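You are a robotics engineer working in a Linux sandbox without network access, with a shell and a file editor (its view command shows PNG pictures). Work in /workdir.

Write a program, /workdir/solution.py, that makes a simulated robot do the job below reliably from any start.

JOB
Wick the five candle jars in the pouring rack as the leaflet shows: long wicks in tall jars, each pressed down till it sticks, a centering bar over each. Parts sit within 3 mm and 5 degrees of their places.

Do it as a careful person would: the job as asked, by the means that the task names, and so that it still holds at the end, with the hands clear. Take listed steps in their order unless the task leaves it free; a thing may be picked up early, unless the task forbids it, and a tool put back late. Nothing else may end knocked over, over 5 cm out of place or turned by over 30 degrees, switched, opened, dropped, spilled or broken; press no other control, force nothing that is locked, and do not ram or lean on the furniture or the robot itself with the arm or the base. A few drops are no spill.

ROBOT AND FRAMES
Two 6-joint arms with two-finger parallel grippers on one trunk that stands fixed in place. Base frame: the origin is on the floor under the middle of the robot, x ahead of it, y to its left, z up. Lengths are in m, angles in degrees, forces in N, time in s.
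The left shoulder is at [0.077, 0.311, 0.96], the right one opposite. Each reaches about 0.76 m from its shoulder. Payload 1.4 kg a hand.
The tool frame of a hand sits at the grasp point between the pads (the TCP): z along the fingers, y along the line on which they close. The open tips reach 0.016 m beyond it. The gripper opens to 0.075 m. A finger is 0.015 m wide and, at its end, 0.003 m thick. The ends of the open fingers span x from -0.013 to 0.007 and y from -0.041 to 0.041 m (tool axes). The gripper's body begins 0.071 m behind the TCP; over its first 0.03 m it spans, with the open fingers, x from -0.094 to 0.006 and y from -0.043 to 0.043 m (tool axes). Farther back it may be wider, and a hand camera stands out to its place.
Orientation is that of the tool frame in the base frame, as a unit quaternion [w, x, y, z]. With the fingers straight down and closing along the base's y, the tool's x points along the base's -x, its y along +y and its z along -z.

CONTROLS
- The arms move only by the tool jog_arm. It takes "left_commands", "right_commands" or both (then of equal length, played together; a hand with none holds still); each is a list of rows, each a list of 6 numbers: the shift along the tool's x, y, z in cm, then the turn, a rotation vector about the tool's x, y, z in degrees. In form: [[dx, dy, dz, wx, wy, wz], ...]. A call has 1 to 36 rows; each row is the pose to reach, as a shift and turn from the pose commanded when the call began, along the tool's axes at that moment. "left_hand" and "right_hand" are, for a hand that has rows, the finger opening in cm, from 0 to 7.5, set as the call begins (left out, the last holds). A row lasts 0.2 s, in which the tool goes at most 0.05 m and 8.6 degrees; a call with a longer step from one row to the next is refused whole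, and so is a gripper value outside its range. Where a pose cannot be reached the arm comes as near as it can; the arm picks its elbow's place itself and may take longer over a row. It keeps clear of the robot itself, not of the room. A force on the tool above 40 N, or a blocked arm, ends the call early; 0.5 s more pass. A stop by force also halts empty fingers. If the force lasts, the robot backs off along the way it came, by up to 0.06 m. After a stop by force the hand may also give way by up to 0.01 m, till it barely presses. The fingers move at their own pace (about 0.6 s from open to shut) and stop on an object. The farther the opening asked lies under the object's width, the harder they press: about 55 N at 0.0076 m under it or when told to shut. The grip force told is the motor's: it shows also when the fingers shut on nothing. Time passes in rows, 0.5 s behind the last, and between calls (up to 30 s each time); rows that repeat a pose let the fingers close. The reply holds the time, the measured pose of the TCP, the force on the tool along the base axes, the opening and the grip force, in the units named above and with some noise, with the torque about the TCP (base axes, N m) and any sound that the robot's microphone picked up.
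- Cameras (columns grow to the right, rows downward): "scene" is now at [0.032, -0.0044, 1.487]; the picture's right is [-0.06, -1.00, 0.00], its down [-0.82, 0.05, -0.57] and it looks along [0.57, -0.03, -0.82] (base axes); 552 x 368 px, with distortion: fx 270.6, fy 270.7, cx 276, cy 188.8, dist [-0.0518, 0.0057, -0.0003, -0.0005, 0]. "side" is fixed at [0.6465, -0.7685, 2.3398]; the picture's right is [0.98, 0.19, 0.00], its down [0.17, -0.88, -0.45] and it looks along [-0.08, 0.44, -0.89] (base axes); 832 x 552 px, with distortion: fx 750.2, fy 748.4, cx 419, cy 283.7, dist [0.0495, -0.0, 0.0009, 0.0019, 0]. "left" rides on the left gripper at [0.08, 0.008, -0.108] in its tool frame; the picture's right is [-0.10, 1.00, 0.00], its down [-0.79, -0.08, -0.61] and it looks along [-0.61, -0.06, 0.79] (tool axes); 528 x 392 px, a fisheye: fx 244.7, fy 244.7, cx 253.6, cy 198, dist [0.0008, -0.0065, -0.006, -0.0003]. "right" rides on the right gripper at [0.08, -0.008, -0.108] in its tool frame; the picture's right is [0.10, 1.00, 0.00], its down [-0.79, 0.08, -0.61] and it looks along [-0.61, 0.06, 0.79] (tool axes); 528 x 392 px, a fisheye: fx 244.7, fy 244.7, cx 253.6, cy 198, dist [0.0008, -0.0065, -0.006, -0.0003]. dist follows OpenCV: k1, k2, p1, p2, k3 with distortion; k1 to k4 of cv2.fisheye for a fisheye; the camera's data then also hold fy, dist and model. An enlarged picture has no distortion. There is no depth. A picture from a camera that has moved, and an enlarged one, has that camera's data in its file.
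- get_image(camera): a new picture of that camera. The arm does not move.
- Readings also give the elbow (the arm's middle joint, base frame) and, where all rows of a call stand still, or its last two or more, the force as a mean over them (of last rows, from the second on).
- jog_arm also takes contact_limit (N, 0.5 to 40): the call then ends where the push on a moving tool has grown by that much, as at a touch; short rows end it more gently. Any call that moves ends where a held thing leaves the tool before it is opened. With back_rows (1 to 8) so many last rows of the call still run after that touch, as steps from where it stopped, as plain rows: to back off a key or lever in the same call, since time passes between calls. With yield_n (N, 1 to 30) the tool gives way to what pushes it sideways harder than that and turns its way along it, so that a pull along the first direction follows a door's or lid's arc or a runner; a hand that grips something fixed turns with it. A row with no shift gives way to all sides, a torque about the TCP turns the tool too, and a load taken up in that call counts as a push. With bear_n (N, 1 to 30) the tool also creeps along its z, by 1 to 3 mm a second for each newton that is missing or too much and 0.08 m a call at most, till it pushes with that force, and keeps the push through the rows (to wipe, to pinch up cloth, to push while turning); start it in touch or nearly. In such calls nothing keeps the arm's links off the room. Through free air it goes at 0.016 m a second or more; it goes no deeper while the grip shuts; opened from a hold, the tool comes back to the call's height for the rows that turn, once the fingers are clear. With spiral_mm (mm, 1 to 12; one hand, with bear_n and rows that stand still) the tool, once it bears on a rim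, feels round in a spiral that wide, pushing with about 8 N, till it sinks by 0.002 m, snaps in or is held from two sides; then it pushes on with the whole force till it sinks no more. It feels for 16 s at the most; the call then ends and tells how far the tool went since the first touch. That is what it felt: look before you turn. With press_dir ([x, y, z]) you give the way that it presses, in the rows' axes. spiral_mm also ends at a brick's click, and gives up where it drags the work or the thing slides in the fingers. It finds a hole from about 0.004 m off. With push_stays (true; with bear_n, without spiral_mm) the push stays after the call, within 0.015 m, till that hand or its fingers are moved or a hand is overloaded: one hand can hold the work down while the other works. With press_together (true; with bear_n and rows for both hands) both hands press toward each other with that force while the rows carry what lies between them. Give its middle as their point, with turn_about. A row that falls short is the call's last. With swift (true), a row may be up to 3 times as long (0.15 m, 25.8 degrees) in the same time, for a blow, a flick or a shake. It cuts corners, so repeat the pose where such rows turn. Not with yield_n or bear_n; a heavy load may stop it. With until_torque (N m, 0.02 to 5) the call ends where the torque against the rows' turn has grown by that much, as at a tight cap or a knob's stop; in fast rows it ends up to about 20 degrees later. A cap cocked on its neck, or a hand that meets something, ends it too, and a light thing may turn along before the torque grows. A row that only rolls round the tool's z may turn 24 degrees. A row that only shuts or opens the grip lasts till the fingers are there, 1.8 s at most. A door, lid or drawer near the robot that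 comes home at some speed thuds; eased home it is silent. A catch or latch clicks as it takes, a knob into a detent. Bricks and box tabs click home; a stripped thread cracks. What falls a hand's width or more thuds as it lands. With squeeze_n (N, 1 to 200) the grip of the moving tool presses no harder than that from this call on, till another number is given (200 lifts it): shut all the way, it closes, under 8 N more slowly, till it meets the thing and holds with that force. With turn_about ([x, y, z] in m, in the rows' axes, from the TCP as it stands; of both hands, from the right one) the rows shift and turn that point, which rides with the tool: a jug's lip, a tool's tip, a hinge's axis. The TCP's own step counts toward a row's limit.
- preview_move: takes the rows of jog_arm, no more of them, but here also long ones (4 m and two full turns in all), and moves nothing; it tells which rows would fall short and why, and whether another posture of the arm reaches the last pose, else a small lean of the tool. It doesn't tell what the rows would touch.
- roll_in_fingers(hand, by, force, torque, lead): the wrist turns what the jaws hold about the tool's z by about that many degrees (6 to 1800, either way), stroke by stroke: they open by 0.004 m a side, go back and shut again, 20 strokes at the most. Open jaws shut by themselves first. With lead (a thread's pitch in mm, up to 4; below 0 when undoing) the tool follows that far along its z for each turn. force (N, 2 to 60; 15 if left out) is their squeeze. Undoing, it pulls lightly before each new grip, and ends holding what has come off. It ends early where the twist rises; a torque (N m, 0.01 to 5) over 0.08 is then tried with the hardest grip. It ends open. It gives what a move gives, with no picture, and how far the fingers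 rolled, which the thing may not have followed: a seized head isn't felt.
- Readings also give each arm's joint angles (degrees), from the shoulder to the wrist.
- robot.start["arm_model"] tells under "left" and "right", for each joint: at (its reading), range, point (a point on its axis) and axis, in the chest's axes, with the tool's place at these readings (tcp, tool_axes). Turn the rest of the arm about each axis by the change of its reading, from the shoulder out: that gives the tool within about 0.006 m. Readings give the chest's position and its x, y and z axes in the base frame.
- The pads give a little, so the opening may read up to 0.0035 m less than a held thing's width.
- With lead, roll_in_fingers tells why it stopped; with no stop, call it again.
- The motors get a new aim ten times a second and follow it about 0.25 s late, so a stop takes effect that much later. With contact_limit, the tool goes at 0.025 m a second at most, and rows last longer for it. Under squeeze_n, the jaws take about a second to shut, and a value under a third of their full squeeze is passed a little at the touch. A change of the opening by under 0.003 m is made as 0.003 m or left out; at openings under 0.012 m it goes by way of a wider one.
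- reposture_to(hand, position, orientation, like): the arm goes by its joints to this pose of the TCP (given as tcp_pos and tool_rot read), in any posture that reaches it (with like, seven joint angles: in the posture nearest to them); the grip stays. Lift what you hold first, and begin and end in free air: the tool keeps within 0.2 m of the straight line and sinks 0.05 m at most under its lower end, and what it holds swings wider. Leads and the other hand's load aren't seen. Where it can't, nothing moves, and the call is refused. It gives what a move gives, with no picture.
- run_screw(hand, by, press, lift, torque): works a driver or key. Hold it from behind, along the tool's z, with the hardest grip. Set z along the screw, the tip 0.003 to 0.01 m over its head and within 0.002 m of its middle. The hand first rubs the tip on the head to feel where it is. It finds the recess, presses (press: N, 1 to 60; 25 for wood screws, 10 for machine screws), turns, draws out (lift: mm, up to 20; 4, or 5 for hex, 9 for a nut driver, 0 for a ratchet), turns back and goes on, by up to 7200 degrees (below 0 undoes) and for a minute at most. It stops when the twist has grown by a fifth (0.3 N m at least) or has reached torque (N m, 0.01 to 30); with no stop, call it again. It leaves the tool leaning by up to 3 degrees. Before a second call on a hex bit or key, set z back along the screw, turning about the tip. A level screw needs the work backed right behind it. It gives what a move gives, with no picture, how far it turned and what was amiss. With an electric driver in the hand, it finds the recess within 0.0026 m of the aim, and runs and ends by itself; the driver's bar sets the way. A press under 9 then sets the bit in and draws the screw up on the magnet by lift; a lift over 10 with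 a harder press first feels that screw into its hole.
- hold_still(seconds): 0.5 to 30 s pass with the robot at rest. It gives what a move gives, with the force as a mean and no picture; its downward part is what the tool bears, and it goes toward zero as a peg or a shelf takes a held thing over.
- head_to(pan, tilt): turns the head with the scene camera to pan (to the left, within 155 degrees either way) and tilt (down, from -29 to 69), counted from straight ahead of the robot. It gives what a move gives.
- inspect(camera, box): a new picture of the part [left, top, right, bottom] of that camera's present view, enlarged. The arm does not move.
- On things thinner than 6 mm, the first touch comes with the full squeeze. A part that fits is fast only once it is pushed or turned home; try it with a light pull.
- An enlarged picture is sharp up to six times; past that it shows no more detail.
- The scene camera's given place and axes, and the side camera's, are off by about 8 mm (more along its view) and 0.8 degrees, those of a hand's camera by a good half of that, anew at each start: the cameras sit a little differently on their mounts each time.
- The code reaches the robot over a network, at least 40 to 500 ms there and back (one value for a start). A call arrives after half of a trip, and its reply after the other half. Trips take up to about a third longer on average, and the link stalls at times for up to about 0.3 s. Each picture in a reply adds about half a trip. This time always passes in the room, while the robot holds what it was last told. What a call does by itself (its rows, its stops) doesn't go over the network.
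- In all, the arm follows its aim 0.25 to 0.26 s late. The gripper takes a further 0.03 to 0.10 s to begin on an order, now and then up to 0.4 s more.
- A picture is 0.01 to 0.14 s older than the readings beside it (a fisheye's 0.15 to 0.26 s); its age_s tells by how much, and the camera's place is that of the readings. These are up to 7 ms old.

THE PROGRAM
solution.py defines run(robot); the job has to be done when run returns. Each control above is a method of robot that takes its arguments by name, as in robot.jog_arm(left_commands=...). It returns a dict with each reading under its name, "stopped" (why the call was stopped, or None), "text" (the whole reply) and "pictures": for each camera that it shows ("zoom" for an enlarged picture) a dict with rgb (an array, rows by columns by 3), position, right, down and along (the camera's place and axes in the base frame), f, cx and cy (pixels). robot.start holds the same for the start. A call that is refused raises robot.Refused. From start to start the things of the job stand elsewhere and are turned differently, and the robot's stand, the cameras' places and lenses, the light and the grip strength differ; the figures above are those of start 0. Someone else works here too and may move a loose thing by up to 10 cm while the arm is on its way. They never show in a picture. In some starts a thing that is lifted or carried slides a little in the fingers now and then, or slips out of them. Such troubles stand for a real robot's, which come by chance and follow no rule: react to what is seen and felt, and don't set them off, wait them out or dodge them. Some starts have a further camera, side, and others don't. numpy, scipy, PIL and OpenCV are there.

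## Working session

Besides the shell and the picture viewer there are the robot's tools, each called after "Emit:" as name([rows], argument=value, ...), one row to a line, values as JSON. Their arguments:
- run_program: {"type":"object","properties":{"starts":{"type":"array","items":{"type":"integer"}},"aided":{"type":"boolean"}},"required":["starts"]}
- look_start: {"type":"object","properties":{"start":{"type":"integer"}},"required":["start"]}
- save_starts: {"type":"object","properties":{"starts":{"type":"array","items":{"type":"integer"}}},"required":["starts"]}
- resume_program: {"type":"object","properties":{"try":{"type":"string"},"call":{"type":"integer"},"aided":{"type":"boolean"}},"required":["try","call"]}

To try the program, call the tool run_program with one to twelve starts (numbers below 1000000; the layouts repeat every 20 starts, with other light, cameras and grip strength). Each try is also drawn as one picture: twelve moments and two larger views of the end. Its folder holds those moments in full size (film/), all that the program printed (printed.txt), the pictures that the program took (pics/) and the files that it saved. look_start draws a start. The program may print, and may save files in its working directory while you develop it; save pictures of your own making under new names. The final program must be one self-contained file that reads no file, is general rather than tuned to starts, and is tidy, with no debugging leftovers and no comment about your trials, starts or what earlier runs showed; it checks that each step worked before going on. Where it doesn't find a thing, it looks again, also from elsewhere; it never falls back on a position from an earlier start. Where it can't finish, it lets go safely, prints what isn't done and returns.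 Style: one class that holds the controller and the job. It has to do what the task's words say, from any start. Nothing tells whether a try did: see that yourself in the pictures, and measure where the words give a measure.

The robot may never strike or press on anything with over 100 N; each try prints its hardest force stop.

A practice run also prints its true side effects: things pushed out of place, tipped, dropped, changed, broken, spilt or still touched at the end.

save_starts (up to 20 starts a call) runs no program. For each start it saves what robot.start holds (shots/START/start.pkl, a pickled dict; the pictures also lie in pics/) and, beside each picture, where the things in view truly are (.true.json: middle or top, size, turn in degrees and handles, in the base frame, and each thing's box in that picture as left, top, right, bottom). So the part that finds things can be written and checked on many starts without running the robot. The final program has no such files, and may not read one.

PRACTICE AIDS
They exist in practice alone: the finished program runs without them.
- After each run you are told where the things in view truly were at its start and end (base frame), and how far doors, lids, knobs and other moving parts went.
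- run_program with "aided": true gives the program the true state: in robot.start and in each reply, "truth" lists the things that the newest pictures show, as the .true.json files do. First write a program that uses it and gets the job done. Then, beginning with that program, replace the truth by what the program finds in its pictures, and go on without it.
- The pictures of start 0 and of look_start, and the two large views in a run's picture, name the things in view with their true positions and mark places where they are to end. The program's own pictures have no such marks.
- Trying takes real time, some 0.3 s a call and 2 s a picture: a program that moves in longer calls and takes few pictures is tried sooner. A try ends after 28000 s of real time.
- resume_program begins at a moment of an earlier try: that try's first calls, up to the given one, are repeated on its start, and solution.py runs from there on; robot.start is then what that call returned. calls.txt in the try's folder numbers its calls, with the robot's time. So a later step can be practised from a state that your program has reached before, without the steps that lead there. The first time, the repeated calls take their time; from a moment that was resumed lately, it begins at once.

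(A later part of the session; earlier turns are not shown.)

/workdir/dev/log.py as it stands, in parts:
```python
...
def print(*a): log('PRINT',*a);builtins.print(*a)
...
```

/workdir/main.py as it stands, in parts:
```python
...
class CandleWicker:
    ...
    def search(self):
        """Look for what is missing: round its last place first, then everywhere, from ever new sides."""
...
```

```bash
cd /workdir && sed -n 1040,1126p runs/014_start0/out.txt | cut -c1-200
```

```text
      err (-0.2 1.6 1.3) (0.2 0.2 -0.1) push trim (-1.4 -0.3 0.0)
    jog left n2  t734 at (578.4 4.9 828.1) lag (-0.7 3.1 -6.5) (0.8 0.9 0.4) F (0.5 1.2 -1.2) w 0.0493 
      err (1.1 -0.5 1.9) (-0.0 -0.2 -0.1) push trim (-1.3 -1.1 0.0)
    jog left n2  t735 at (577.8 5.2 826.6) lag (-0.7 3.1 -7.1) (0.8 0.8 0.4) F (1.4 0.0 -1.0) w 0.0493 
      err (0.5 -0.2 1.4) (-0.0 -0.2 -0.1) push trim (-1.8 -0.8 0.0)
  -> sink True risen 18.2
    view 126 right f1364 grain 0.018 call 443
      rack: True q0.70/s4/v0.22 q0.72/s1/v0.20 d (-0.0 0.0 -0.0) (-0.0 -0.0 0.0) now (549.6 -70.9 749.6) t0.2 y69.1
      tall jar: True q0.63/s9/v0.60 q0.71/s2/v0.66 d (-0.2 -0.2 0.9) (-0.1 -0.1 -0.0) now (578.0 1.4 776.9) t0.1 y99.0
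    view 127 left f484 grain 0.017 call 444
      rack: True q0.77/s12/v0.25 d (-0.0 -0.1 0.6) (0.1 -0.1 0.0) now (549.5 -71.1 750.2) t0.2 y69.1
      tall jar: True q0.87/s7/v0.79 d (0.0 0.1 -0.1) (0.1 -0.0 -0.0) now (576.7 0.2 778.1) t0.2 y99.1
  SINK tall jar rise 16.9 0.0070 0.0015 0.0006 [1547s t735]
    jog left n2  t738 at (575.4 5.2 825.1) lag (-2.6 3.2 -7.7) (1.0 1.2 0.2) F (-5.3 2.3 0.1) w 0.0493 
      err (-1.7 0.0 0.8) (0.1 0.3 -0.2) push trim (-2.2 -0.8 0.0)
    jog left n2  t739 at (576.8 5.4 826.0) lag (-2.1 3.6 -6.8) (0.9 1.2 0.1) F (-2.2 0.9 -1.0) w 0.0493 
      err (-0.3 0.3 1.6) (0.0 0.1 -0.3) push trim (-1.3 -0.8 0.0)
    jog left n2  t740 at (577.7 4.7 824.8) lag (-1.4 3.0 -6.4) (0.6 0.9 0.2) F (2.0 -1.0 -0.5) w 0.0493 
      err (0.6 -0.4 2.0) (-0.2 -0.2 -0.1) push trim (-1.1 -1.0 0.0)
    jog left n2  t742 at (577.7 4.9 824.5) lag (-1.1 2.9 -6.8) (0.5 0.9 0.2) F (0.8 -0.3 -0.6) w 0.0493 
      err (0.6 -0.3 1.7) (-0.3 -0.1 -0.0) push trim (-1.4 -0.7 0.0)
    jog left n2  t743 at (575.1 5.9 820.5) lag (-3.4 3.6 -10.9) (0.7 1.4 0.2) F (-6.5 2.3 -0.8) w 0.0493 
      err (-2.0 0.7 -2.4) (-0.0 0.4 -0.0) push trim (-1.7 -0.4 0.0)
    jog left n2  t744 at (577.0 4.6 822.6) lag (-2.6 2.7 -7.2) (0.6 1.2 0.1) F (-2.7 0.7 -0.9) w 0.0493 
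      err (-0.1 -0.5 1.2) (-0.1 0.1 -0.1) push trim (-0.7 -0.8 0.0)
    jog left n2  t745 at (577.0 4.6 822.6) lag (-2.7 2.4 -7.2) (0.5 1.2 0.1) F (-2.5 0.8 -0.3) w 0.0493 
      err (-0.1 -0.5 1.2) (-0.2 0.0 -0.1) push trim (-0.6 -0.5 0.0)
    jog left n2  t746 at (577.1 4.6 822.7) lag (-2.7 2.1 -7.1) (0.5 1.2 0.1) F (-1.6 0.5 -1.7) w 0.0493 
      err (-0.0 -0.6 1.3) (-0.2 0.0 -0.1) push trim (-0.5 -0.2 0.0)
    jog left n2  t747 at (577.2 4.7 822.6) lag (-2.6 1.9 -5.7) (0.5 1.2 0.0) F (-2.9 0.4 0.3) w 0.0493 
      err (0.1 -0.5 2.7) (-0.2 0.0 -0.1) push trim (-0.4 0.1 0.0)
    jog left n2  t748 at (576.7 5.4 818.1) lag (-3.0 2.3 -8.7) (0.5 1.1 0.3) F (1.4 -0.9 -0.5) w 0.0493 
      err (-0.4 0.3 -0.3) (-0.1 -0.1 0.2) push trim (-0.5 0.4 0.0)
    jog left n2  t750 at (576.8 4.9 817.9) lag (-3.0 1.9 -7.4) (0.5 1.0 0.2) F (1.1 0.4 -1.3) w 0.0493 
      err (-0.3 -0.2 1.0) (-0.1 -0.2 0.0) push trim (-0.3 0.3 0.0)
    jog left n2  t751 at (576.9 4.9 818.0) lag (-3.0 1.8 -5.8) (0.4 0.8 0.2) F (0.5 0.7 -0.2) w 0.0493 
      err (-0.2 -0.2 2.6) (-0.1 -0.3 0.1) push trim (-0.3 0.5 0.0)
    jog left n2  t752 at (577.0 4.6 817.7) lag (-2.9 1.4 -4.6) (0.5 1.0 0.2) F (4.3 -1.1 -2.1) w 0.0493 
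      err (-0.1 -0.5 3.8) (0.0 -0.1 0.0) push trim (-0.4 0.6 0.0)
    jog left n2  t753 at (577.3 5.5 816.7) lag (-2.6 2.1 -4.1) (0.6 1.1 0.3) F (-0.7 0.9 0.3) w 0.0493 
      err (0.2 0.4 4.3) (0.1 0.1 0.1) push trim (-0.3 0.8 0.0)
  -> sink True risen 7.7
  SINK tall jar rise 3.4 -0.0150 0.0040 0.0040 [1578s t753]
    jog left n2  t754 at (577.8 5.7 815.6) lag (-2.1 2.5 -1.1) (0.6 1.0 0.3) F (-2.9 1.3 2.1) w 0.0493 
      err (0.7 0.5 7.3) (0.0 -0.1 0.0) push trim (-0.4 0.6 0.0)
    jog left n2  t755 at (577.8 4.8 815.7) lag (-1.8 1.9 3.0) (0.5 1.0 0.2) F (-0.1 0.7 0.8) w 0.0493 
      err (0.7 -0.4 11.4) (-0.0 0.0 -0.0) push trim (-0.8 0.3 0.0)
    jog left n2  t756 at (577.9 4.9 815.3) lag (-1.4 1.8 6.6) (0.1 0.9 0.1) F (-1.3 1.4 2.5) w 0.0493 
      err (0.8 -0.3 14.9) (-0.4 -0.1 -0.1) push trim (-1.1 0.5 0.0)
    jog left n2  t757 at (577.7 4.6 814.9) lag (-1.2 1.4 10.2) (-0.4 0.9 0.2) F (-1.1 1.0 4.1) w 0.0493 
      err (0.6 -0.5 18.5) (-0.8 -0.0 -0.0) push trim (-1.5 0.8 0.0)
    jog left n2  t758 at (577.9 5.0 814.3) lag (-0.9 1.3 13.7) (-1.0 0.9 -0.1) F (-2.1 2.2 4.7) w 0.0493 
      err (0.8 -0.1 22.0) (-1.2 -0.0 -0.3) push trim (-1.8 1.4 0.0)
    jog left n2  t760 at (578.0 5.1 813.9) lag (-0.4 0.9 17.3) (-1.4 0.8 -0.1) F (-3.4 3.0 4.1) w 0.0493 
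      err (1.0 -0.0 25.6) (-1.2 -0.2 -0.2) push trim (-2.2 1.9 0.0)
    jog left n2  t760 at (578.2 5.2 813.5) lag (0.3 0.5 20.9) (-1.7 0.7 -0.2) F (-3.8 4.4 5.5) w 0.0493 
      err (1.2 0.1 29.2) (-1.2 -0.2 -0.2) push trim (-2.7 2.4 0.0)
    jog left n2  t762 at (578.5 5.3 813.4) lag (1.0 0.2 24.8) (-2.2 0.6 -0.3) F (-4.0 3.5 6.4) w 0.0493 
      err (1.4 0.1 33.0) (-1.4 -0.2 -0.3) push trim (-3.2 2.8 0.0)
    jog left n2  t763 at (578.6 5.2 813.0) lag (1.8 -0.3 28.4) (-2.5 0.7 -0.1) F (-3.2 4.3 9.1) w 0.0493 
      err (1.6 0.0 36.6) (-1.4 -0.1 -0.1) push trim (-3.9 3.3 0.0)
    jog left n2  t764 at (578.9 6.2 812.1) lag (2.7 0.3 31.5) (-3.2 0.5 -0.4) F (0.1 0.5 2.6) w 0.0493 
      err (1.8 1.1 39.7) (-2.1 -0.3 -0.4) push trim (-4.7 3.8 0.0)
    jog left n2  t765 at (578.8 4.4 804.4) lag (3.6 -2.0 27.9) (-2.6 0.2 -0.1) F (-0.2 3.1 7.0) w 0.0493 
      err (1.7 -0.7 36.1) (-1.5 -0.7 -0.1) push trim (-5.6 4.2 0.0)
    jog left n2  t766 at (578.8 4.4 804.1) lag (4.6 -2.9 31.6) (-2.7 0.1 -0.2) F (-2.7 3.5 8.5) w 0.0493 
      err (1.7 -0.7 39.8) (-1.6 -0.7 -0.2) push trim (-6.6 5.1 0.0)
    jog left n2  t767 at (578.9 4.7 803.9) lag (5.7 -3.5 35.4) (-3.1 -0.2 -0.2) F (-1.8 4.5 9.1) w 0.0493 
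      err (1.8 -0.5 43.5) (-2.1 -0.8 -0.3) push trim (-7.7 6.1 0.0)
  -> sink False risen -4.9
  RELEASE left [1661s t767]
    jog left n3  t768 at (576.2 5.6 807.3) lag (7.2 -7.1 6.2) (-2.0 -2.5 -0.8) F (4.5 -3.4 -1.2) w 0.0493 
      err (-2.7 1.0 3.4) (0.2 -1.6 -0.4) push trim (-8.8 7.1 0.0)
    jog left n1 {'left_hand': 6.43} t770 at (577.2 6.2 807.2) lag (8.1 -6.5 6.1) (-2.1 -2.7 -0.8) F (-0.7 -0.2 0.3) w 0.0644 
  BACK_OFF left [1676s t770]
    jog left n5  t772 at (565.1 14.4 845.3) lag (-1.8 1.2 -7.1) (-2.1 -2.2 -0.7) F (-0.9 0.3 -0.5) w 0.0644 
      err (-10.5 8.5 -6.9) (-0.2 -1.7 -0.4) push trim (-8.8 7.1 0.0)
    view 128 right f1328 grain 0.017 call 475
      rack: True q0.70/s4/v0.19 q0.75/s3/v0.19 d (-0.1 -0.5 -0.2) (-0.1 -0.1 -0.1) now (549.5 -71.6 750.1) t0.1 y69.0
      tall jar: True q0.77/s24/v0.71 q0.78/s5/v0.71 q0.78/s1/v0.71 d (-1.8 1.7 3.7) (1.6 1.3 -0.0) now (578.0 1.1 757.1) t0.7 y98.8
    view 129 left f607 grain 0.021 call 476
      rack: True q0.74/s6/v0.21 q0.77/s1/v0.21 d (0.4 0.4 -0.1) (0.0 0.0 0.1) now (549.8 -71.3 750.0) t0.2 y69.1
      tall jar: True q0.77/s4/v0.83 d (-0.1 1.0 -0.2) (0.3 -0.4 -0.0) now (577.7 2.1 757.0) t0.3 y98.8
  SITS tall jar 3 True [1.18 0.14]
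  REGISTER tall jar 3 [1689s t772]
PRINT the tall jar is in place at ring 4
CHECKPOINT 476 call 476
```

```bash
cd /workdir && cat > dev/lag2.py <<'EOF'
import sys,re,numpy as np
for run in sys.argv[1:]:
    last={};state={};mx={'left':0,'right':0}
    for i,l in enumerate(open(f'runs/{run}/out.txt')):
        m=re.search(r'jog (\w+) n(\d+).*? t(\d+) at \((.*?)\) lag \((.*?)\) \((.*?)\) F \((.*?)\)',l)
        if l.startswith('  RELEASE'): state[l.split()[1]]=1
        if not m: continue
        h=m[1];lag=np.array(m[5].split(),float)
        if not state.get(h): mx[h]=max(mx[h],lag[2])
        if state.get(h) and int(m[2])>8:
            print(i+1,h,'maxlag',mx[h],'| n',m[2],m[5],'|',m[6],'STOP' if 'STOPPED' in l else '');state[h]=0;mx[h]=0
EOF
python3 dev/lag2.py 014_start0; grep -n "TEXT\|STOPPED" runs/014_start0/out.txt | cut -c1-200; echo; grep -n "TEXT\|STOPPED" runs/014_start11/out.txt | cut -c1-250
```

```text
506 right maxlag 46.7 | n 15 -1.9 -1.2 -3.1 | -0.1 0.4 -0.3 
701 left maxlag 39.3 | n 39 0.8 -0.2 -4.3 | 0.5 0.4 -0.3 
827 left maxlag 7.9 | n 23 0.8 -0.9 -1.5 | -0.2 0.1 -0.0 
1024 right maxlag 12.4 | n 19 0.8 -0.8 -0.0 | -0.2 0.1 0.1 
1151 left maxlag 35.4 | n 24 1.9 7.2 -28.2 | -2.1 -2.7 -1.1 
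1360 right maxlag 50.5 | n 67 0.4 -1.4 1.9 | 0.5 -0.1 -0.5 
1565 right maxlag 56.6 | n 38 2.6 -0.7 -1.2 | -0.3 0.3 0.4 
1795 left maxlag 82.8 | n 16 1.8 0.6 -0.9 | 0.2 -0.3 0.2 
1968 right maxlag 57.2 | n 32 0.1 0.5 -1.6 | -0.1 0.0 0.4 
2282 left maxlag 115.8 | n 15 -0.6 1.5 -4.2 | 1.0 1.3 0.1 
2404 right maxlag 16.2 | n 9 0.0 0.5 1.9 | -0.6 0.2 0.3 
2657 right maxlag 19.7 | n 21 2.3 1.0 -0.6 | 0.3 -0.2 0.4 
2830 left maxlag 16.2 | n 12 2.0 -0.4 -1.2 | 0.3 0.5 0.9 
2970 right maxlag 14.6 | n 20 -0.1 1.3 0.5 | -0.2 0.4 0.6 
3181 right maxlag 22.3 | n 17 2.8 -2.1 -0.6 | -0.4 0.2 -0.2 
3261 right maxlag 46.2 | n 21 3.3 -0.3 -1.6 | 0.4 -0.4 -0.0 
3524 left maxlag 18.2 | n 19 3.4 0.9 -0.5 | -0.0 -0.3 -0.6 
1285:       TEXT heard: snap
1490:       TEXT heard: snap
1684:       TEXT heard: snap
1901:       TEXT heard: snap
2104:       TEXT heard: snap
2119:    jog left n7  t1426 at (580.0 0.7 844.8) lag (86.2 -48.5 115.8) (-12.9 -21.9 0.0) F (-0.3 0.8 2.7) w 0.002 STOPPED stopped in row 7 (left hand): the arm was blocked; the commanded pose is now 
2120:       TEXT stops so far: 1 | stopped in row 7 (left hand): the arm was blocked; the commanded pose is now the measured one
2123:       TEXT stops so far: 1
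2126:       TEXT stops so far: 1
2129:       TEXT stops so far: 1
2132:       TEXT stops so far: 1
2135:       TEXT stops so far: 1
2138:       TEXT stops so far: 1
2141:       TEXT stops so far: 1
2144:       TEXT stops so far: 1
2154:       TEXT stops so far: 1
2157:       TEXT stops so far: 1
2160:       TEXT stops so far: 1
2163:       TEXT stops so far: 1
2166:       TEXT stops so far: 1
2169:       TEXT stops so far: 1
2172:       TEXT stops so far: 1
2175:       TEXT stops so far: 1
2178:       TEXT stops so far: 1
2181:       TEXT stops so far: 1
2184:       TEXT stops so far: 1
2187:       TEXT stops so far: 1
2190:       TEXT stops so far: 1
2193:       TEXT stops so far: 1
2200:       TEXT stops so far: 1
2203:       TEXT stops so far: 1
2206:       TEXT stops so far: 1
2223:       TEXT stops so far: 1
2227:       TEXT stops so far: 1
2230:       TEXT stops so far: 1
2235:       TEXT stops so far: 1
2240:       TEXT stops so far: 1
2243:       TEXT stops so far: 1
2246:       TEXT stops so far: 1
2249:       TEXT stops so far: 1
2252:       TEXT stops so far: 1
2255:       TEXT stops so far: 1
2258:       TEXT stops so far: 1
2263:       TEXT stops so far: 1
2270:       TEXT stops so far: 1
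2272:       TEXT stops so far: 1
2274:       TEXT stops so far: 1
2281:       TEXT stops so far: 1
2283:       TEXT stops so far: 1
2285:       TEXT stops so far: 1
2287:       TEXT stops so far: 1
2298:       TEXT stops so far: 1
2301:       TEXT stops so far: 1
2304:       TEXT stops so far: 1
2317:       TEXT stops so far: 1
2320:       TEXT stops so far: 1
2323:       TEXT stops so far: 1
2326:       TEXT stops so far: 1
2329:       TEXT stops so far: 1
2332:       TEXT stops so far: 1
2335:       TEXT stops so far: 1
2338:       TEXT stops so far: 1
2343:       TEXT stops so far: 1
2346:       TEXT stops so far: 1
2349:       TEXT stops so far: 1
2352:       TEXT stops so far: 1
2355:       TEXT stops so far: 1
2358:       TEXT stops so far: 1
2361:       TEXT stops so far: 1
2364:       TEXT stops so far: 1
2367:       TEXT stops so far: 1
2370:       TEXT stops so far: 1
2373:       TEXT stops so far: 1
2378:       TEXT stops so far: 1
2381:       TEXT stops so far: 1
2384:       TEXT stops so far: 1
2403:       TEXT stops so far: 1
2405:       TEXT stops so far: 1
2407:       TEXT stops so far: 1
2411:       TEXT stops so far: 1
2414:       TEXT stops so far: 1
2419:       TEXT stops so far: 1
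2422:       TEXT stops so far: 1
2427:       TEXT stops so far: 1
2430:       TEXT stops so far: 1
2433:       TEXT stops so far: 1
2436:       TEXT stops so far: 1
2439:       TEXT stops so far: 1
2442:       TEXT stops so far: 1
2447:       TEXT stops so far: 1
2454:       TEXT stops so far: 1
2456:       TEXT stops so far: 1
2458:       TEXT stops so far: 1
2465:       TEXT stops so far: 1
2476:       TEXT stops so far: 1
2479:       TEXT stops so far: 1
2482:       TEXT stops so far: 1
2495:       TEXT stops so far: 1
2498:       TEXT stops so far: 1
2501:       TEXT stops so far: 1
2504:       TEXT stops so far: 1
2507:       TEXT stops so far: 1
2510:       TEXT stops so far: 1
2513:       TEXT stops so far: 1
2516:       TEXT stops so far: 1
2519:       TEXT stops so far: 1
2522:       TEXT stops so far: 1
2525:       TEXT stops so far: 1
2528:       TEXT stops so far: 1
2531:       TEXT stops so far: 1
2536:       TEXT stops so far: 1
2539:       TEXT stops so far: 1
2542:       TEXT stops so far: 1
2545:       TEXT stops so far: 1
2548:       TEXT stops so far: 1
2551:       TEXT stops so far: 1
2554:       TEXT stops so far: 1
2557:       TEXT stops so far: 1
2560:       TEXT stops so far: 1
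2563:       TEXT stops so far: 1
2566:       TEXT stops so far: 1
2571:       TEXT stops so far: 1
2574:       TEXT stops so far: 1
2577:       TEXT stops so far: 1
2595:       TEXT stops so far: 1
2598:       TEXT stops so far: 1
2602:       TEXT stops so far: 1
2607:       TEXT stops so far: 1
2610:       TEXT stops so far: 1
2613:       TEXT stops so far: 1
2616:       TEXT stops so far: 1
2619:       TEXT stops so far: 1
2624:       TEXT stops so far: 1
2627:       TEXT stops so far: 1
2630:       TEXT stops so far: 1
2633:       TEXT stops so far: 1
2636:       TEXT stops so far: 1
2639:       TEXT stops so far: 1
2642:       TEXT stops so far: 1
2647:       TEXT stops so far: 1
2656:       TEXT stops so far: 1
2658:       TEXT stops so far: 1
2660:       TEXT stops so far: 1
2662:       TEXT stops so far: 1
2664:       TEXT stops so far: 1
2671:       TEXT stops so far: 1
2682:       TEXT stops so far: 1
2685:       TEXT stops so far: 1
2698:       TEXT stops so far: 1
2701:       TEXT stops so far: 1
2704:       TEXT stops so far: 1
2707:       TEXT stops so far: 1
2710:       TEXT stops so far: 1
2713:       TEXT stops so far: 1
2716:       TEXT stops so far: 1
2719:       TEXT stops so far: 1
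2724:       TEXT stops so far: 1
2727:       TEXT stops so far: 1
2730:       TEXT stops so far: 1
2733:       TEXT stops so far: 1
2736:       TEXT stops so far: 1
2739:       TEXT stops so far: 1
2742:       TEXT stops so far: 1
2745:       TEXT stops so far: 1
2748:       TEXT stops so far: 1
2751:       TEXT stops so far: 1
2754:       TEXT stops so far: 1
2757:       TEXT stops so far: 1
2762:       TEXT stops so far: 1
2765:       TEXT stops so far: 1
2768:       TEXT stops so far: 1
2787:       TEXT stops so far: 1
2789:       TEXT stops so far: 1
2793:       TEXT stops so far: 1
2798:       TEXT stops so far: 1
2803:       TEXT stops so far: 1
2806:       TEXT stops so far: 1
2811:       TEXT stops so far: 1
2818:       TEXT stops so far: 1
2820:       TEXT stops so far: 1
2822:       TEXT stops so far: 1
2829:       TEXT stops so far: 1
2831:       TEXT stops so far: 1
2833:       TEXT stops so far: 1
2844:       TEXT stops so far: 1
2847:       TEXT stops so far: 1
2860:       TEXT stops so far: 1
2863:       TEXT stops so far: 1
2866:       TEXT stops so far: 1
2869:       TEXT stops so far: 1
2872:       TEXT stops so far: 1
2875:       TEXT stops so far: 1
2878:       TEXT stops so far: 1
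2881:       TEXT stops so far: 1
2884:       TEXT stops so far: 1
2887:       TEXT stops so far: 1
2890:       TEXT stops so far: 1
2893:       TEXT stops so far: 1
2896:       TEXT stops so far: 1
2899:       TEXT stops so far: 1
2902:       TEXT stops so far: 1
2907:       TEXT stops so far: 1
2910:       TEXT stops so far: 1
2913:       TEXT stops so far: 1
2916:       TEXT stops so far: 1
2919:       TEXT stops so far: 1
2922:       TEXT stops so far: 1
2925:       TEXT stops so far: 1
2928:       TEXT stops so far: 1
2931:       TEXT stops so far: 1
2934:       TEXT stops so far: 1
2937:       TEXT stops so far: 1
2942:       TEXT stops so far: 1
2945:       TEXT stops so far: 1
2948:       TEXT stops so far: 1
2966:       TEXT stops so far: 1
2969:       TEXT stops so far: 1
2971:       TEXT stops so far: 1
2973:       TEXT stops so far: 1
2977:       TEXT stops so far: 1
2980:       TEXT stops so far: 1
2985:       TEXT stops so far: 1
2995:       TEXT stops so far: 1
3000:       TEXT stops so far: 1
3002:       TEXT stops so far: 1
3004:       TEXT stops so far: 1
3014:       TEXT stops so far: 1
3017:       TEXT stops so far: 1
3021:       TEXT stops so far: 1
3024:       TEXT stops so far: 1
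3029:       TEXT stops so far: 1
3034:       TEXT stops so far: 1
3037:       TEXT stops so far: 1
3040:       TEXT stops so far: 1
3044:       TEXT stops so far: 1
3056:       TEXT stops so far: 1
3062:       TEXT stops so far: 1
3065:       TEXT stops so far: 1
3068:       TEXT stops so far: 1
3071:       TEXT stops so far: 1
3074:       TEXT stops so far: 1
3077:       TEXT stops so far: 1
3080:       TEXT stops so far: 1
3083:       TEXT stops so far: 1
3086:       TEXT stops so far: 1
3089:       TEXT stops so far: 1
3092:       TEXT stops so far: 1
3095:       TEXT stops so far: 1
3098:       TEXT stops so far: 1
3101:       TEXT stops so far: 1
3104:       TEXT stops so far: 1
3107:       TEXT stops so far: 1
3110:       TEXT stops so far: 1
3115:       TEXT stops so far: 1
3118:       TEXT stops so far: 1
3121:       TEXT stops so far: 1
3125:       TEXT stops so far: 1
3132:       TEXT stops so far: 1
3136:       TEXT stops so far: 1
3141:       TEXT stops so far: 1
3144:       TEXT stops so far: 1
3149:       TEXT stops so far: 1
3152:       TEXT stops so far: 1
3155:       TEXT stops so far: 1
3158:       TEXT stops so far: 1
3161:       TEXT stops so far: 1
3164:       TEXT stops so far: 1
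3168:       TEXT stops so far: 1
3178:       TEXT stops so far: 1
3180:       TEXT stops so far: 1
3182:       TEXT stops so far: 1
3184:       TEXT stops so far: 1
3189:       TEXT stops so far: 1
3192:       TEXT stops so far: 1
3195:       TEXT stops so far: 1
3198:       TEXT stops so far: 1
3201:       TEXT stops so far: 1
3204:       TEXT stops so far: 1
3207:       TEXT stops so far: 1
3210:       TEXT stops so far: 1
3213:       TEXT stops so far: 1
3216:       TEXT stops so far: 1
3219:       TEXT stops so far: 1
3222:       TEXT stops so far: 1
3225:       TEXT stops so far: 1
3228:       TEXT stops so far: 1
3231:       TEXT stops so far: 1
3234:       TEXT stops so far: 1
3237:       TEXT stops so far: 1
3242:       TEXT stops so far: 1
3245:       TEXT stops so far: 1
3248:       TEXT stops so far: 1
3255:       TEXT stops so far: 1
3260:       TEXT stops so far: 1
3262:       TEXT stops so far: 1
3264:       TEXT stops so far: 1
3268:       TEXT stops so far: 1
3273:       TEXT stops so far: 1
3278:       TEXT stops so far: 1
3281:       TEXT stops so far: 1
3284:       TEXT stops so far: 1
3287:       TEXT stops so far: 1
3292:       TEXT stops so far: 1
3299:       TEXT stops so far: 1
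3301:       TEXT stops so far: 1
3303:       TEXT stops so far: 1
3310:       TEXT stops so far: 1
3312:       TEXT stops so far: 1
3323:       TEXT stops so far: 1
3326:       TEXT stops so far: 1
3339:       TEXT stops so far: 1
3342:       TEXT stops so far: 1
3345:       TEXT stops so far: 1
3348:       TEXT stops so far: 1
3351:       TEXT stops so far: 1
3354:       TEXT stops so far: 1
3357:       TEXT stops so far: 1
3360:       TEXT stops so far: 1
3363:       TEXT stops so far: 1
3366:       TEXT stops so far: 1
3369:       TEXT stops so far: 1
3372:       TEXT stops so far: 1
3375:       TEXT stops so far: 1
3380:       TEXT stops so far: 1
3383:       TEXT stops so far: 1
3386:       TEXT stops so far: 1
3389:       TEXT stops so far: 1
3392:       TEXT stops so far: 1
3395:       TEXT stops so far: 1
3398:       TEXT stops so far: 1
3401:       TEXT stops so far: 1
3404:       TEXT stops so far: 1
3407:       TEXT stops so far: 1
3410:       TEXT stops so far: 1
3413:       TEXT stops so far: 1
3418:       TEXT stops so far: 1
3421:       TEXT stops so far: 1
3424:       TEXT stops so far: 1
3442:       TEXT stops so far: 1
3458:       TEXT stops so far: 1
3474:       TEXT stops so far: 1
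3490:       TEXT stops so far: 1
3492:       TEXT stops so far: 1
3494:       TEXT stops so far: 1
3510:       TEXT stops so far: 1
3525:       TEXT stops so far: 1
3532:       TEXT stops so far: 1

1185:       TEXT heard: snap
1602:       TEXT heard: pop
3947:       TEXT heard: snap
4180:       TEXT heard: snap
4372:    jog right n22  t2748 at (353.1 -190.1 981.7) lag (67.9 258.7 12.3) (17.5 -14.3 29.4) F (0.8 0.1 1.1) w 0.0749 STOPPED stopped in row 17 (right hand): the force on the tool passed its limit at 44 N (the readings are from after the stop) (hand
4373:       TEXT stops so far: 1, the hardest at 44 N | stopped in row 17 (right hand): the force on the tool passed its limit at 44 N (the readings are from after the stop) (hand on the other arm); the commanded pose is now the measured one
4385:       TEXT stops so far: 1, the hardest at 44 N
4387:       TEXT stops so far: 1, the hardest at 44 N
4389:       TEXT stops so far: 1, the hardest at 44 N
4391:       TEXT stops so far: 1, the hardest at 44 N
4393:       TEXT stops so far: 1, the hardest at 44 N
4403:       TEXT stops so far: 1, the hardest at 44 N
4410:       TEXT stops so far: 1, the hardest at 44 N
4412:       TEXT stops so far: 1, the hardest at 44 N
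4414:       TEXT stops so far: 1, the hardest at 44 N
4419:       TEXT stops so far: 1, the hardest at 44 N
4422:       TEXT stops so far: 1, the hardest at 44 N
4425:       TEXT stops so far: 1, the hardest at 44 N
4428:       TEXT stops so far: 1, the hardest at 44 N
4431:       TEXT stops so far: 1, the hardest at 44 N
4434:       TEXT stops so far: 1, the hardest at 44 N
4441:       TEXT stops so far: 1, the hardest at 44 N
4448:       TEXT stops so far: 1, the hardest at 44 N
4450:       TEXT stops so far: 1, the hardest at 44 N
4455:       TEXT stops so far: 1, the hardest at 44 N
4458:       TEXT stops so far: 1, the hardest at 44 N
4461:       TEXT stops so far: 1, the hardest at 44 N
4464:       TEXT stops so far: 1, the hardest at 44 N
4467:       TEXT stops so far: 1, the hardest at 44 N
4470:       TEXT stops so far: 1, the hardest at 44 N
4477:       TEXT stops so far: 1, the hardest at 44 N
4484:       TEXT stops so far: 1, the hardest at 44 N
4486:       TEXT stops so far: 1, the hardest at 44 N
4491:       TEXT stops so far: 1, the hardest at 44 N
4494:       TEXT stops so far: 1, the hardest at 44 N
4497:       TEXT stops so far: 1, the hardest at 44 N
4500:       TEXT stops so far: 1, the hardest at 44 N
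4503:       TEXT stops so far: 1, the hardest at 44 N
4506:       TEXT stops so far: 1, the hardest at 44 N
4513:       TEXT stops so far: 1, the hardest at 44 N
4519:       TEXT stops so far: 1, the hardest at 44 N
4522:       TEXT stops so far: 1, the hardest at 44 N
4524:       TEXT stops so far: 1, the hardest at 44 N
4537:       TEXT stops so far: 1, the hardest at 44 N
4540:       TEXT stops so far: 1, the hardest at 44 N
4542:       TEXT stops so far: 1, the hardest at 44 N
4546:       TEXT stops so far: 1, the hardest at 44 N
4549:       TEXT stops so far: 1, the hardest at 44 N
4552:       TEXT stops so far: 1, the hardest at 44 N
4557:       TEXT stops so far: 1, the hardest at 44 N
4560:       TEXT stops so far: 1, the hardest at 44 N
4563:       TEXT stops so far: 1, the hardest at 44 N
4566:       TEXT stops so far: 1, the hardest at 44 N
4569:       TEXT stops so far: 1, the hardest at 44 N
4572:       TEXT stops so far: 1, the hardest at 44 N
4577:       TEXT stops so far: 1, the hardest at 44 N
4580:       TEXT stops so far: 1, the hardest at 44 N
4583:       TEXT stops so far: 1, the hardest at 44 N
4586:       TEXT stops so far: 1, the hardest at 44 N
4589:       TEXT stops so far: 1, the hardest at 44 N
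4592:       TEXT stops so far: 1, the hardest at 44 N
4595:       TEXT stops so far: 1, the hardest at 44 N
4600:       TEXT stops so far: 1, the hardest at 44 N
4609:       TEXT stops so far: 1, the hardest at 44 N
4611:       TEXT stops so far: 1, the hardest at 44 N
4613:       TEXT stops so far: 1, the hardest at 44 N
4615:       TEXT stops so far: 1, the hardest at 44 N
4617:       TEXT stops so far: 1, the hardest at 44 N
4624:       TEXT stops so far: 1, the hardest at 44 N
4626:       TEXT stops so far: 1, the hardest at 44 N
4628:       TEXT stops so far: 1, the hardest at 44 N
4639:       TEXT stops so far: 1, the hardest at 44 N
4642:       TEXT stops so far: 1, the hardest at 44 N
4645:       TEXT stops so far: 1, the hardest at 44 N
4648:       TEXT stops so far: 1, the hardest at 44 N
4661:       TEXT stops so far: 1, the hardest at 44 N
4664:       TEXT stops so far: 1, the hardest at 44 N
4667:       TEXT stops so far: 1, the hardest at 44 N
4670:       TEXT stops so far: 1, the hardest at 44 N
4673:       TEXT stops so far: 1, the hardest at 44 N
4676:       TEXT stops so far: 1, the hardest at 44 N
4679:       TEXT stops so far: 1, the hardest at 44 N
4682:       TEXT stops so far: 1, the hardest at 44 N
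4685:       TEXT stops so far: 1, the hardest at 44 N
4688:       TEXT stops so far: 1, the hardest at 44 N
4691:       TEXT stops so far: 1, the hardest at 44 N
4694:       TEXT stops so far: 1, the hardest at 44 N
4697:       TEXT stops so far: 1, the hardest at 44 N
4700:       TEXT stops so far: 1, the hardest at 44 N
4703:       TEXT stops so far: 1, the hardest at 44 N
4706:       TEXT stops so far: 1, the hardest at 44 N
4711:       TEXT stops so far: 1, the hardest at 44 N
4714:       TEXT stops so far: 1, the hardest at 44 N
4717:       TEXT stops so far: 1, the hardest at 44 N
4720:       TEXT stops so far: 1, the hardest at 44 N
4723:       TEXT stops so far: 1, the hardest at 44 N
4726:       TEXT stops so far: 1, the hardest at 44 N
4729:       TEXT stops so far: 1, the hardest at 44 N
4732:       TEXT stops so far: 1, the hardest at 44 N
4735:       TEXT stops so far: 1, the hardest at 44 N
4738:       TEXT stops so far: 1, the hardest at 44 N
4741:       TEXT stops so far: 1, the hardest at 44 N
4744:       TEXT stops so far: 1, the hardest at 44 N
4747:       TEXT stops so far: 1, the hardest at 44 N
4750:       TEXT stops so far: 1, the hardest at 44 N
4753:       TEXT stops so far: 1, the hardest at 44 N
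4756:       TEXT stops so far: 1, the hardest at 44 N
4759:       TEXT stops so far: 1, the hardest at 44 N
4762:       TEXT stops so far: 1, the hardest at 44 N
4765:       TEXT stops so far: 1, the hardest at 44 N
4770:       TEXT stops so far: 1, the hardest at 44 N
4773:       TEXT stops so far: 1, the hardest at 44 N
4776:       TEXT stops so far: 1, the hardest at 44 N
4796:       TEXT stops so far: 1, the hardest at 44 N
4798:       TEXT stops so far: 1, the hardest at 44 N
4800:       TEXT stops so far: 1, the hardest at 44 N
4802:       TEXT stops so far: 1, the hardest at 44 N
4815:       TEXT stops so far: 1, the hardest at 44 N
4817:       TEXT stops so far: 1, the hardest at 44 N
4835:       TEXT stops so far: 1, the hardest at 44 N
4837:       TEXT stops so far: 1, the hardest at 44 N
4839:       TEXT stops so far: 1, the hardest at 44 N
4851:       TEXT stops so far: 1, the hardest at 44 N
4853:       TEXT stops so far: 1, the hardest at 44 N
4865:       TEXT stops so far: 1, the hardest at 44 N
4867:       TEXT stops so far: 1, the hardest at 44 N
4880:       TEXT stops so far: 1, the hardest at 44 N
4883:       TEXT stops so far: 1, the hardest at 44 N
4887:       TEXT stops so far: 1, the hardest at 44 N
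4890:       TEXT stops so far: 1, the hardest at 44 N
4895:       TEXT stops so far: 1, the hardest at 44 N
4898:       TEXT stops so far: 1, the hardest at 44 N
4903:       TEXT stops so far: 1, the hardest at 44 N
4906:       TEXT stops so far: 1, the hardest at 44 N
4909:       TEXT stops so far: 1, the hardest at 44 N
4914:       TEXT stops so far: 1, the hardest at 44 N
4921:       TEXT stops so far: 1, the hardest at 44 N
4923:       TEXT stops so far: 1, the hardest at 44 N
4925:       TEXT stops so far: 1, the hardest at 44 N
4931:       TEXT stops so far: 1, the hardest at 44 N
4933:       TEXT stops so far: 1, the hardest at 44 N
4942:       TEXT stops so far: 1, the hardest at 44 N
4945:       TEXT stops so far: 1, the hardest at 44 N
4948:       TEXT stops so far: 1, the hardest at 44 N
4959:       TEXT stops so far: 1, the hardest at 44 N
4962:       TEXT stops so far: 1, the hardest at 44 N
4965:       TEXT stops so far: 1, the hardest at 44 N
4968:       TEXT stops so far: 1, the hardest at 44 N
4971:       TEXT stops so far: 1, the hardest at 44 N
4974:       TEXT stops so far: 1, the hardest at 44 N
4977:       TEXT stops so far: 1, the hardest at 44 N
4980:       TEXT stops so far: 1, the hardest at 44 N
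4983:       TEXT stops so far: 1, the hardest at 44 N
4986:       TEXT stops so far: 1, the hardest at 44 N
4989:       TEXT stops so far: 1, the hardest at 44 N
4994:       TEXT stops so far: 1, the hardest at 44 N
4997:       TEXT stops so far: 1, the hardest at 44 N
5000:       TEXT stops so far: 1, the hardest at 44 N
5003:       TEXT stops so far: 1, the hardest at 44 N
5006:       TEXT stops so far: 1, the hardest at 44 N
5009:       TEXT stops so far: 1, the hardest at 44 N
5012:       TEXT stops so far: 1, the hardest at 44 N
5015:       TEXT stops so far: 1, the hardest at 44 N
5018:       TEXT stops so far: 1, the hardest at 44 N
5021:       TEXT stops so far: 1, the hardest at 44 N
5024:       TEXT stops so far: 1, the hardest at 44 N
5027:       TEXT stops so far: 1, the hardest at 44 N
5030:       TEXT stops so far: 1, the hardest at 44 N
5035:       TEXT stops so far: 1, the hardest at 44 N
5038:       TEXT stops so far: 1, the hardest at 44 N
5041:       TEXT stops so far: 1, the hardest at 44 N
5059:       TEXT stops so far: 1, the hardest at 44 N
5061:       TEXT stops so far: 1, the hardest at 44 N
5063:       TEXT stops so far: 1, the hardest at 44 N
5065:       TEXT stops so far: 1, the hardest at 44 N
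5067:       TEXT stops so far: 1, the hardest at 44 N
5079:       TEXT stops so far: 1, the hardest at 44 N
5097:       TEXT stops so far: 1, the hardest at 44 N
5099:       TEXT stops so far: 1, the hardest at 44 N
5101:       TEXT stops so far: 1, the hardest at 44 N
5113:       TEXT stops so far: 1, the hardest at 44 N
5115:       TEXT stops so far: 1, the hardest at 44 N
5127:       TEXT stops so far: 1, the hardest at 44 N
5129:       TEXT stops so far: 1, the hardest at 44 N
5140:       TEXT stops so far: 1, the hardest at 44 N
5142:       TEXT stops so far: 1, the hardest at 44 N
```

```bash
cd /workdir && python3 dev/lag2.py 014_start11; grep -n "reposture" dev/*.py | head -5; grep -nE '^(FILL|FAILURE|END|  PLAN|  SITS|  LOSE)' runs/014_start11/out.txt | cut -c1-190 | head -70
```

```text
411 left maxlag 28.1 | n 9 -1.3 0.3 1.8 | 0.1 0.0 -0.0 
556 left maxlag 18.6 | n 61 -2.1 0.5 0.2 | 0.1 0.9 -0.6 
677 left maxlag 16.4 | n 11 -1.0 -1.3 -1.4 | -0.2 0.3 0.1 
813 left maxlag 14.4 | n 16 -0.7 -0.8 2.7 | 0.3 -0.0 -0.4 
1033 left maxlag 27.3 | n 20 1.1 1.2 -0.7 | 0.3 0.3 0.1 
1289 right maxlag 68.1 | n 31 -0.7 -2.7 -1.0 | -0.1 0.1 -0.5 
1512 right maxlag 49.4 | n 12 -0.9 0.1 -2.1 | 0.0 0.2 0.4 
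1715 right maxlag 47.0 | n 14 0.3 2.8 -4.4 | -0.6 0.4 0.3 
1867 right maxlag 9.5 | n 45 0.4 -0.6 0.8 | 0.2 0.4 -0.8 
2025 right maxlag 51.0 | n 9 1.4 -2.0 -6.8 | -0.3 0.0 -0.1 
2211 right maxlag 65.4 | n 10 -0.5 0.4 3.4 | 0.6 -0.6 -0.3 
2961 right maxlag 57.8 | n 20 0.7 0.3 -2.3 | -0.0 0.2 -0.1 
3783 right maxlag 30.3 | n 9 -1.5 2.3 -7.0 | -0.5 0.2 0.2 
4014 right maxlag 56.4 | n 36 2.3 -0.5 -3.5 | -0.0 0.1 0.6 
4356 left maxlag 90.8 | n 10 0.7 -0.4 -2.2 | -0.4 0.3 0.2 
4799 right maxlag 43.0 | n 28 1.3 3.3 -4.6 | -1.0 0.1 0.5 
5078 right maxlag 40.2 | n 19 -0.5 0.7 -0.7 | -0.2 0.1 -0.5 
dev/h2.py:6:        s.reply=robot.reposture_to(hand=h,position=T[:3,3].tolist(),orientation=[q[3],*q[:3]],like=s.reply[h+'_joint angles']);a.command=T;s.note_motion(h,s.reading(h))
dev/h2.py:7:        d=twist_between(T,a.reading);log('reposture',s.reply['clock'],d[:3]*1000,d[3:]/DEG,s.reply['text'][:1500] if not R else '')
dev/h3.py:8:        try:s.reply=robot.reposture_to(hand=h,position=T[:3,3].tolist(),orientation=[q[3],*q[:3]],like=s.reply[h+'_joint angles']);a.command=T;s.note_motion(h,s.reading(h));rec('abs')
212:  LOSE short wick [298s t212]
274:FILL jar 0 [359s t237]
275:  PLAN left short jar at (475.2 270.0 750.3) t0.2 y176.7 cost 1.6 width 50 tool (470.5 267.5 791.8) head27 lean-30 side0  0s
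403:  SITS short jar 0 True [0.59 0.25]
407:FILL jar 2 [521s t314]
408:  PLAN left short jar at (502.8 388.6 750.1) t0.0 y-178.5 cost 0.3 width 50 tool (503.9 385.1 788.4) head107 lean5 side0  0s
547:  SITS short jar 2 True [0.16 0.09]
551:FILL jar 4 [713s t401]
552:  PLAN left short jar at (278.1 385.8 749.9) t0.1 y-175.4 cost 0.3 width 50 tool (279.3 382.4 788.3) head110 lean5 side0  0s
665:  SITS short jar 4 True [0.68 0.15]
669:FILL jar 1 [869s t470]
670:  PLAN left tall jar at (343.1 321.7 743.5) t4.2 y160.0 cost 0.4 width 50 tool (342.8 320.5 798.1) head55 lean-16 side0  0s
804:  SITS tall jar 1 True [1.11 0.15]
808:FILL jar 3 [1069s t545]
809:  PLAN left tall jar at (230.3 178.9 746.5) t5.3 y144.4 cost 0.0 width 50 tool (230.9 179.8 802.3) head10 lean0 side-1  0s
835:  PLAN left tall jar at (232.1 180.1 749.5) t0.3 y144.5 cost 0.0 width 50 tool (228.4 180.5 805.5) head-5 lean0 side-0  0s
843:  LOSE tall jar [1097s t564]
844:FAILURE ('jar', 3) RuntimeError('the tall jar is not where it was') pick:1748 < fill:1987 < work:2082
888:FILL jar 3 [1136s t584]
889:  PLAN left tall jar at (256.6 248.5 750.0) t0.1 y-137.6 cost 0.0 width 50 tool (258.8 251.9 806.0) head-123 lean-0 side-0  0s
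893:FAILURE ('jar', 3) RuntimeError('there is no free way for the left hand') travel:1242 < pick:1741 < fill:1987 < work:2082
897:FILL jar 3 [1138s t592]
898:  PLAN left tall jar at (256.6 248.5 750.0) t0.1 y-137.6 cost 0.0 width 50 tool (256.8 252.5 806.0) head-93 lean-0 side-0  0s
1021:  SITS tall jar 3 True [0.41 0.47]
1025:FILL wick 0 [1338s t664]
1026:  PLAN right short wick at (291.3 118.9 750.3) t0.2 y134.5 cost 0.2 width 3 tool (294.2 118.0 818.8) head165 lean10 side-0  1s
1279:  SITS short wick 0 False [15.5   0.49]
1280:FAILURE ('wick', 0) RuntimeError("the short wick doesn't sit well") insert:1958 < fill:1989 < work:2082
1296:  SITS short jar 0 True [0.31 0.05]
1298:FILL wick 0 [1898s t837]
1299:  PLAN right short wick at (291.2 64.0 749.9) t0.3 y80.0 cost 0.6 width 3 tool (290.5 60.1 817.9) head80 lean-0 side-0  1s
1459:FAILURE ('wick', 0) RuntimeError("the short wick doesn't go into its place") insert:1953 < fill:1989 < work:2082
1519:  SITS short jar 0 True [0.79 0.07]
1521:FILL wick 0 [2306s t966]
1522:  PLAN right short wick at (265.1 84.9 750.0) t0.1 y-0.1 cost 0.6 width 3 tool (261.6 85.0 818.0) head-0 lean0 side-0  1s
1615:FAILURE ('wick', 0) RuntimeError('the short jar is not as it should be') watch:1816 < insert:1936 < fill:1989 < work:2082
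1635:FAILURE None RuntimeError('the short wick is not as it should be') watch:1816 < bring:1828 < put_down:1860 < empty_hand:2006 < put_right:2051 < work:2079
1650:FAILURE None RuntimeError('the short wick is not as it should be') watch:1816 < bring:1828 < put_down:1860 < empty_hand:2006 < put_right:2051 < work:2079
1665:FAILURE None RuntimeError('the short wick is not as it should be') watch:1816 < bring:1828 < put_down:1860 < empty_hand:2006 < put_right:2051 < work:2079
1723:  SITS short jar 0 False [10.79 22.72]
1726:FILL jar 0 [2698s t1092]
1727:  PLAN right short jar at (463.3 -130.2 760.5) t22.4 y93.9 cost 1.0 width 50 tool (450.1 -116.0 801.3) head-53 lean-2 side3  0s
1739:  PLAN right short jar at (458.1 -133.9 767.1) t22.4 y93.7 cost 0.5 width 50 tool (447.5 -120.4 802.3) head-54 lean-2 side1  0s
1854:  SITS short jar 0 True [0.65 0.05]
1858:FILL wick 0 [2867s t1159]
1859:  PLAN right short wick at (260.2 78.5 734.7) t1.2 y74.6 cost 0.6 width 3 tool (261.9 76.1 802.7) head105 lean1 side1  1s
1876:  PLAN right short wick at (255.8 80.2 736.2) t14.6 y75.3 cost 0.6 width 3 tool (275.6 83.2 801.6) head165 lean-8 side7  1s
1887:  PLAN right short wick at (291.1 174.2 748.6) t0.5 y-127.4 cost 0.8 width 3 tool (289.3 175.7 817.4) head-52 lean15 side0  1s
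1944:FAILURE ('wick', 0) RuntimeError("the short wick can't be put down as it is held") bring:1831 < insert:1932 < fill:1989 < work:2082
2033:  SITS short jar 0 True [0.72 0.06]
2035:FILL wick 0 [3186s t1284]
2036:  PLAN right short wick at (381.7 14.4 745.3) t1.8 y45.9 cost 0.5 width 3 tool (377.6 10.4 813.2) head46 lean-2 side-0  2s
2180:FAILURE ('wick', 0) RuntimeError('the short wick is not as it should be') watch:1816 < sticks:1915 < insert:1943 < fill:1989 < work:2082
2204:  SITS short jar 0 True [0.44 0.14]
2206:FILL wick 0 [3456s t1378]
2207:  PLAN right short wick at (454.1 -129.3 767.9) t0.4 y5.7 cost 1.2 width 3 tool (454.7 -133.4 835.8) head96 lean-0 side0  1s
2219:  PLAN right short wick at (256.5 90.6 735.8) t29.4 y75.8 cost 0.9 width 3 tool (291.5 90.6 795.4) head166 lean-3 side8  1s
2233:  PLAN left short wick at (251.6 97.1 736.7) t36.1 y82.2 cost 1.1 width 3 tool (283.0 109.1 792.6) head17 lean1 side-2  1s
2244:  LOSE short wick [3507s t1421]
2245:FAILURE ('wick', 0) RuntimeError('the short wick is not where it was') pick:1748 < fill:1987 < work:2082
2353:FILL wick 0 [3628s t1489]
2354:  PLAN right short wick at (454.3 -131.6 768.8) t5.3 y5.8 cost 1.3 width 3 tool (454.7 -133.0 835.8) head-54 lean-10 side0  1s
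2856:FAILURE ('wick', 0) RuntimeError('the short jar is not as it should be') watch:1816 < sticks:1915 < insert:1943 < fill:1989 < work:2082
2873:FAILURE None RuntimeError('the short wick is not as it should be') watch:1816 < bring:1828 < put_down:1860 < empty_hand:2006 < put_right:2051 < work:2079
2888:FAILURE None RuntimeError('the short wick is not as it should be') watch:1816 < bring:1828 < put_down:1860 < empty_hand:2006 < put_right:2051 < work:2079
2903:FAILURE None RuntimeError('the short wick is not as it should be') watch:1816 < bring:1828 < put_down:1860 < empty_hand:2006 < put_right:2051 < work:2079
2954:FILL wick 2 [4564s t1826]
2955:  PLAN left short wick at (375.3 12.1 733.8) t1.0 y15.9 cost 0.2 width 3 tool (376.8 15.6 802.3) head-104 lean9 side-1  2s
2978:  LOSE short wick [4588s t1847]
2979:FAILURE ('wick', 2) RuntimeError('the short wick is not where it was') pick:1748 < fill:1987 < work:2082
```

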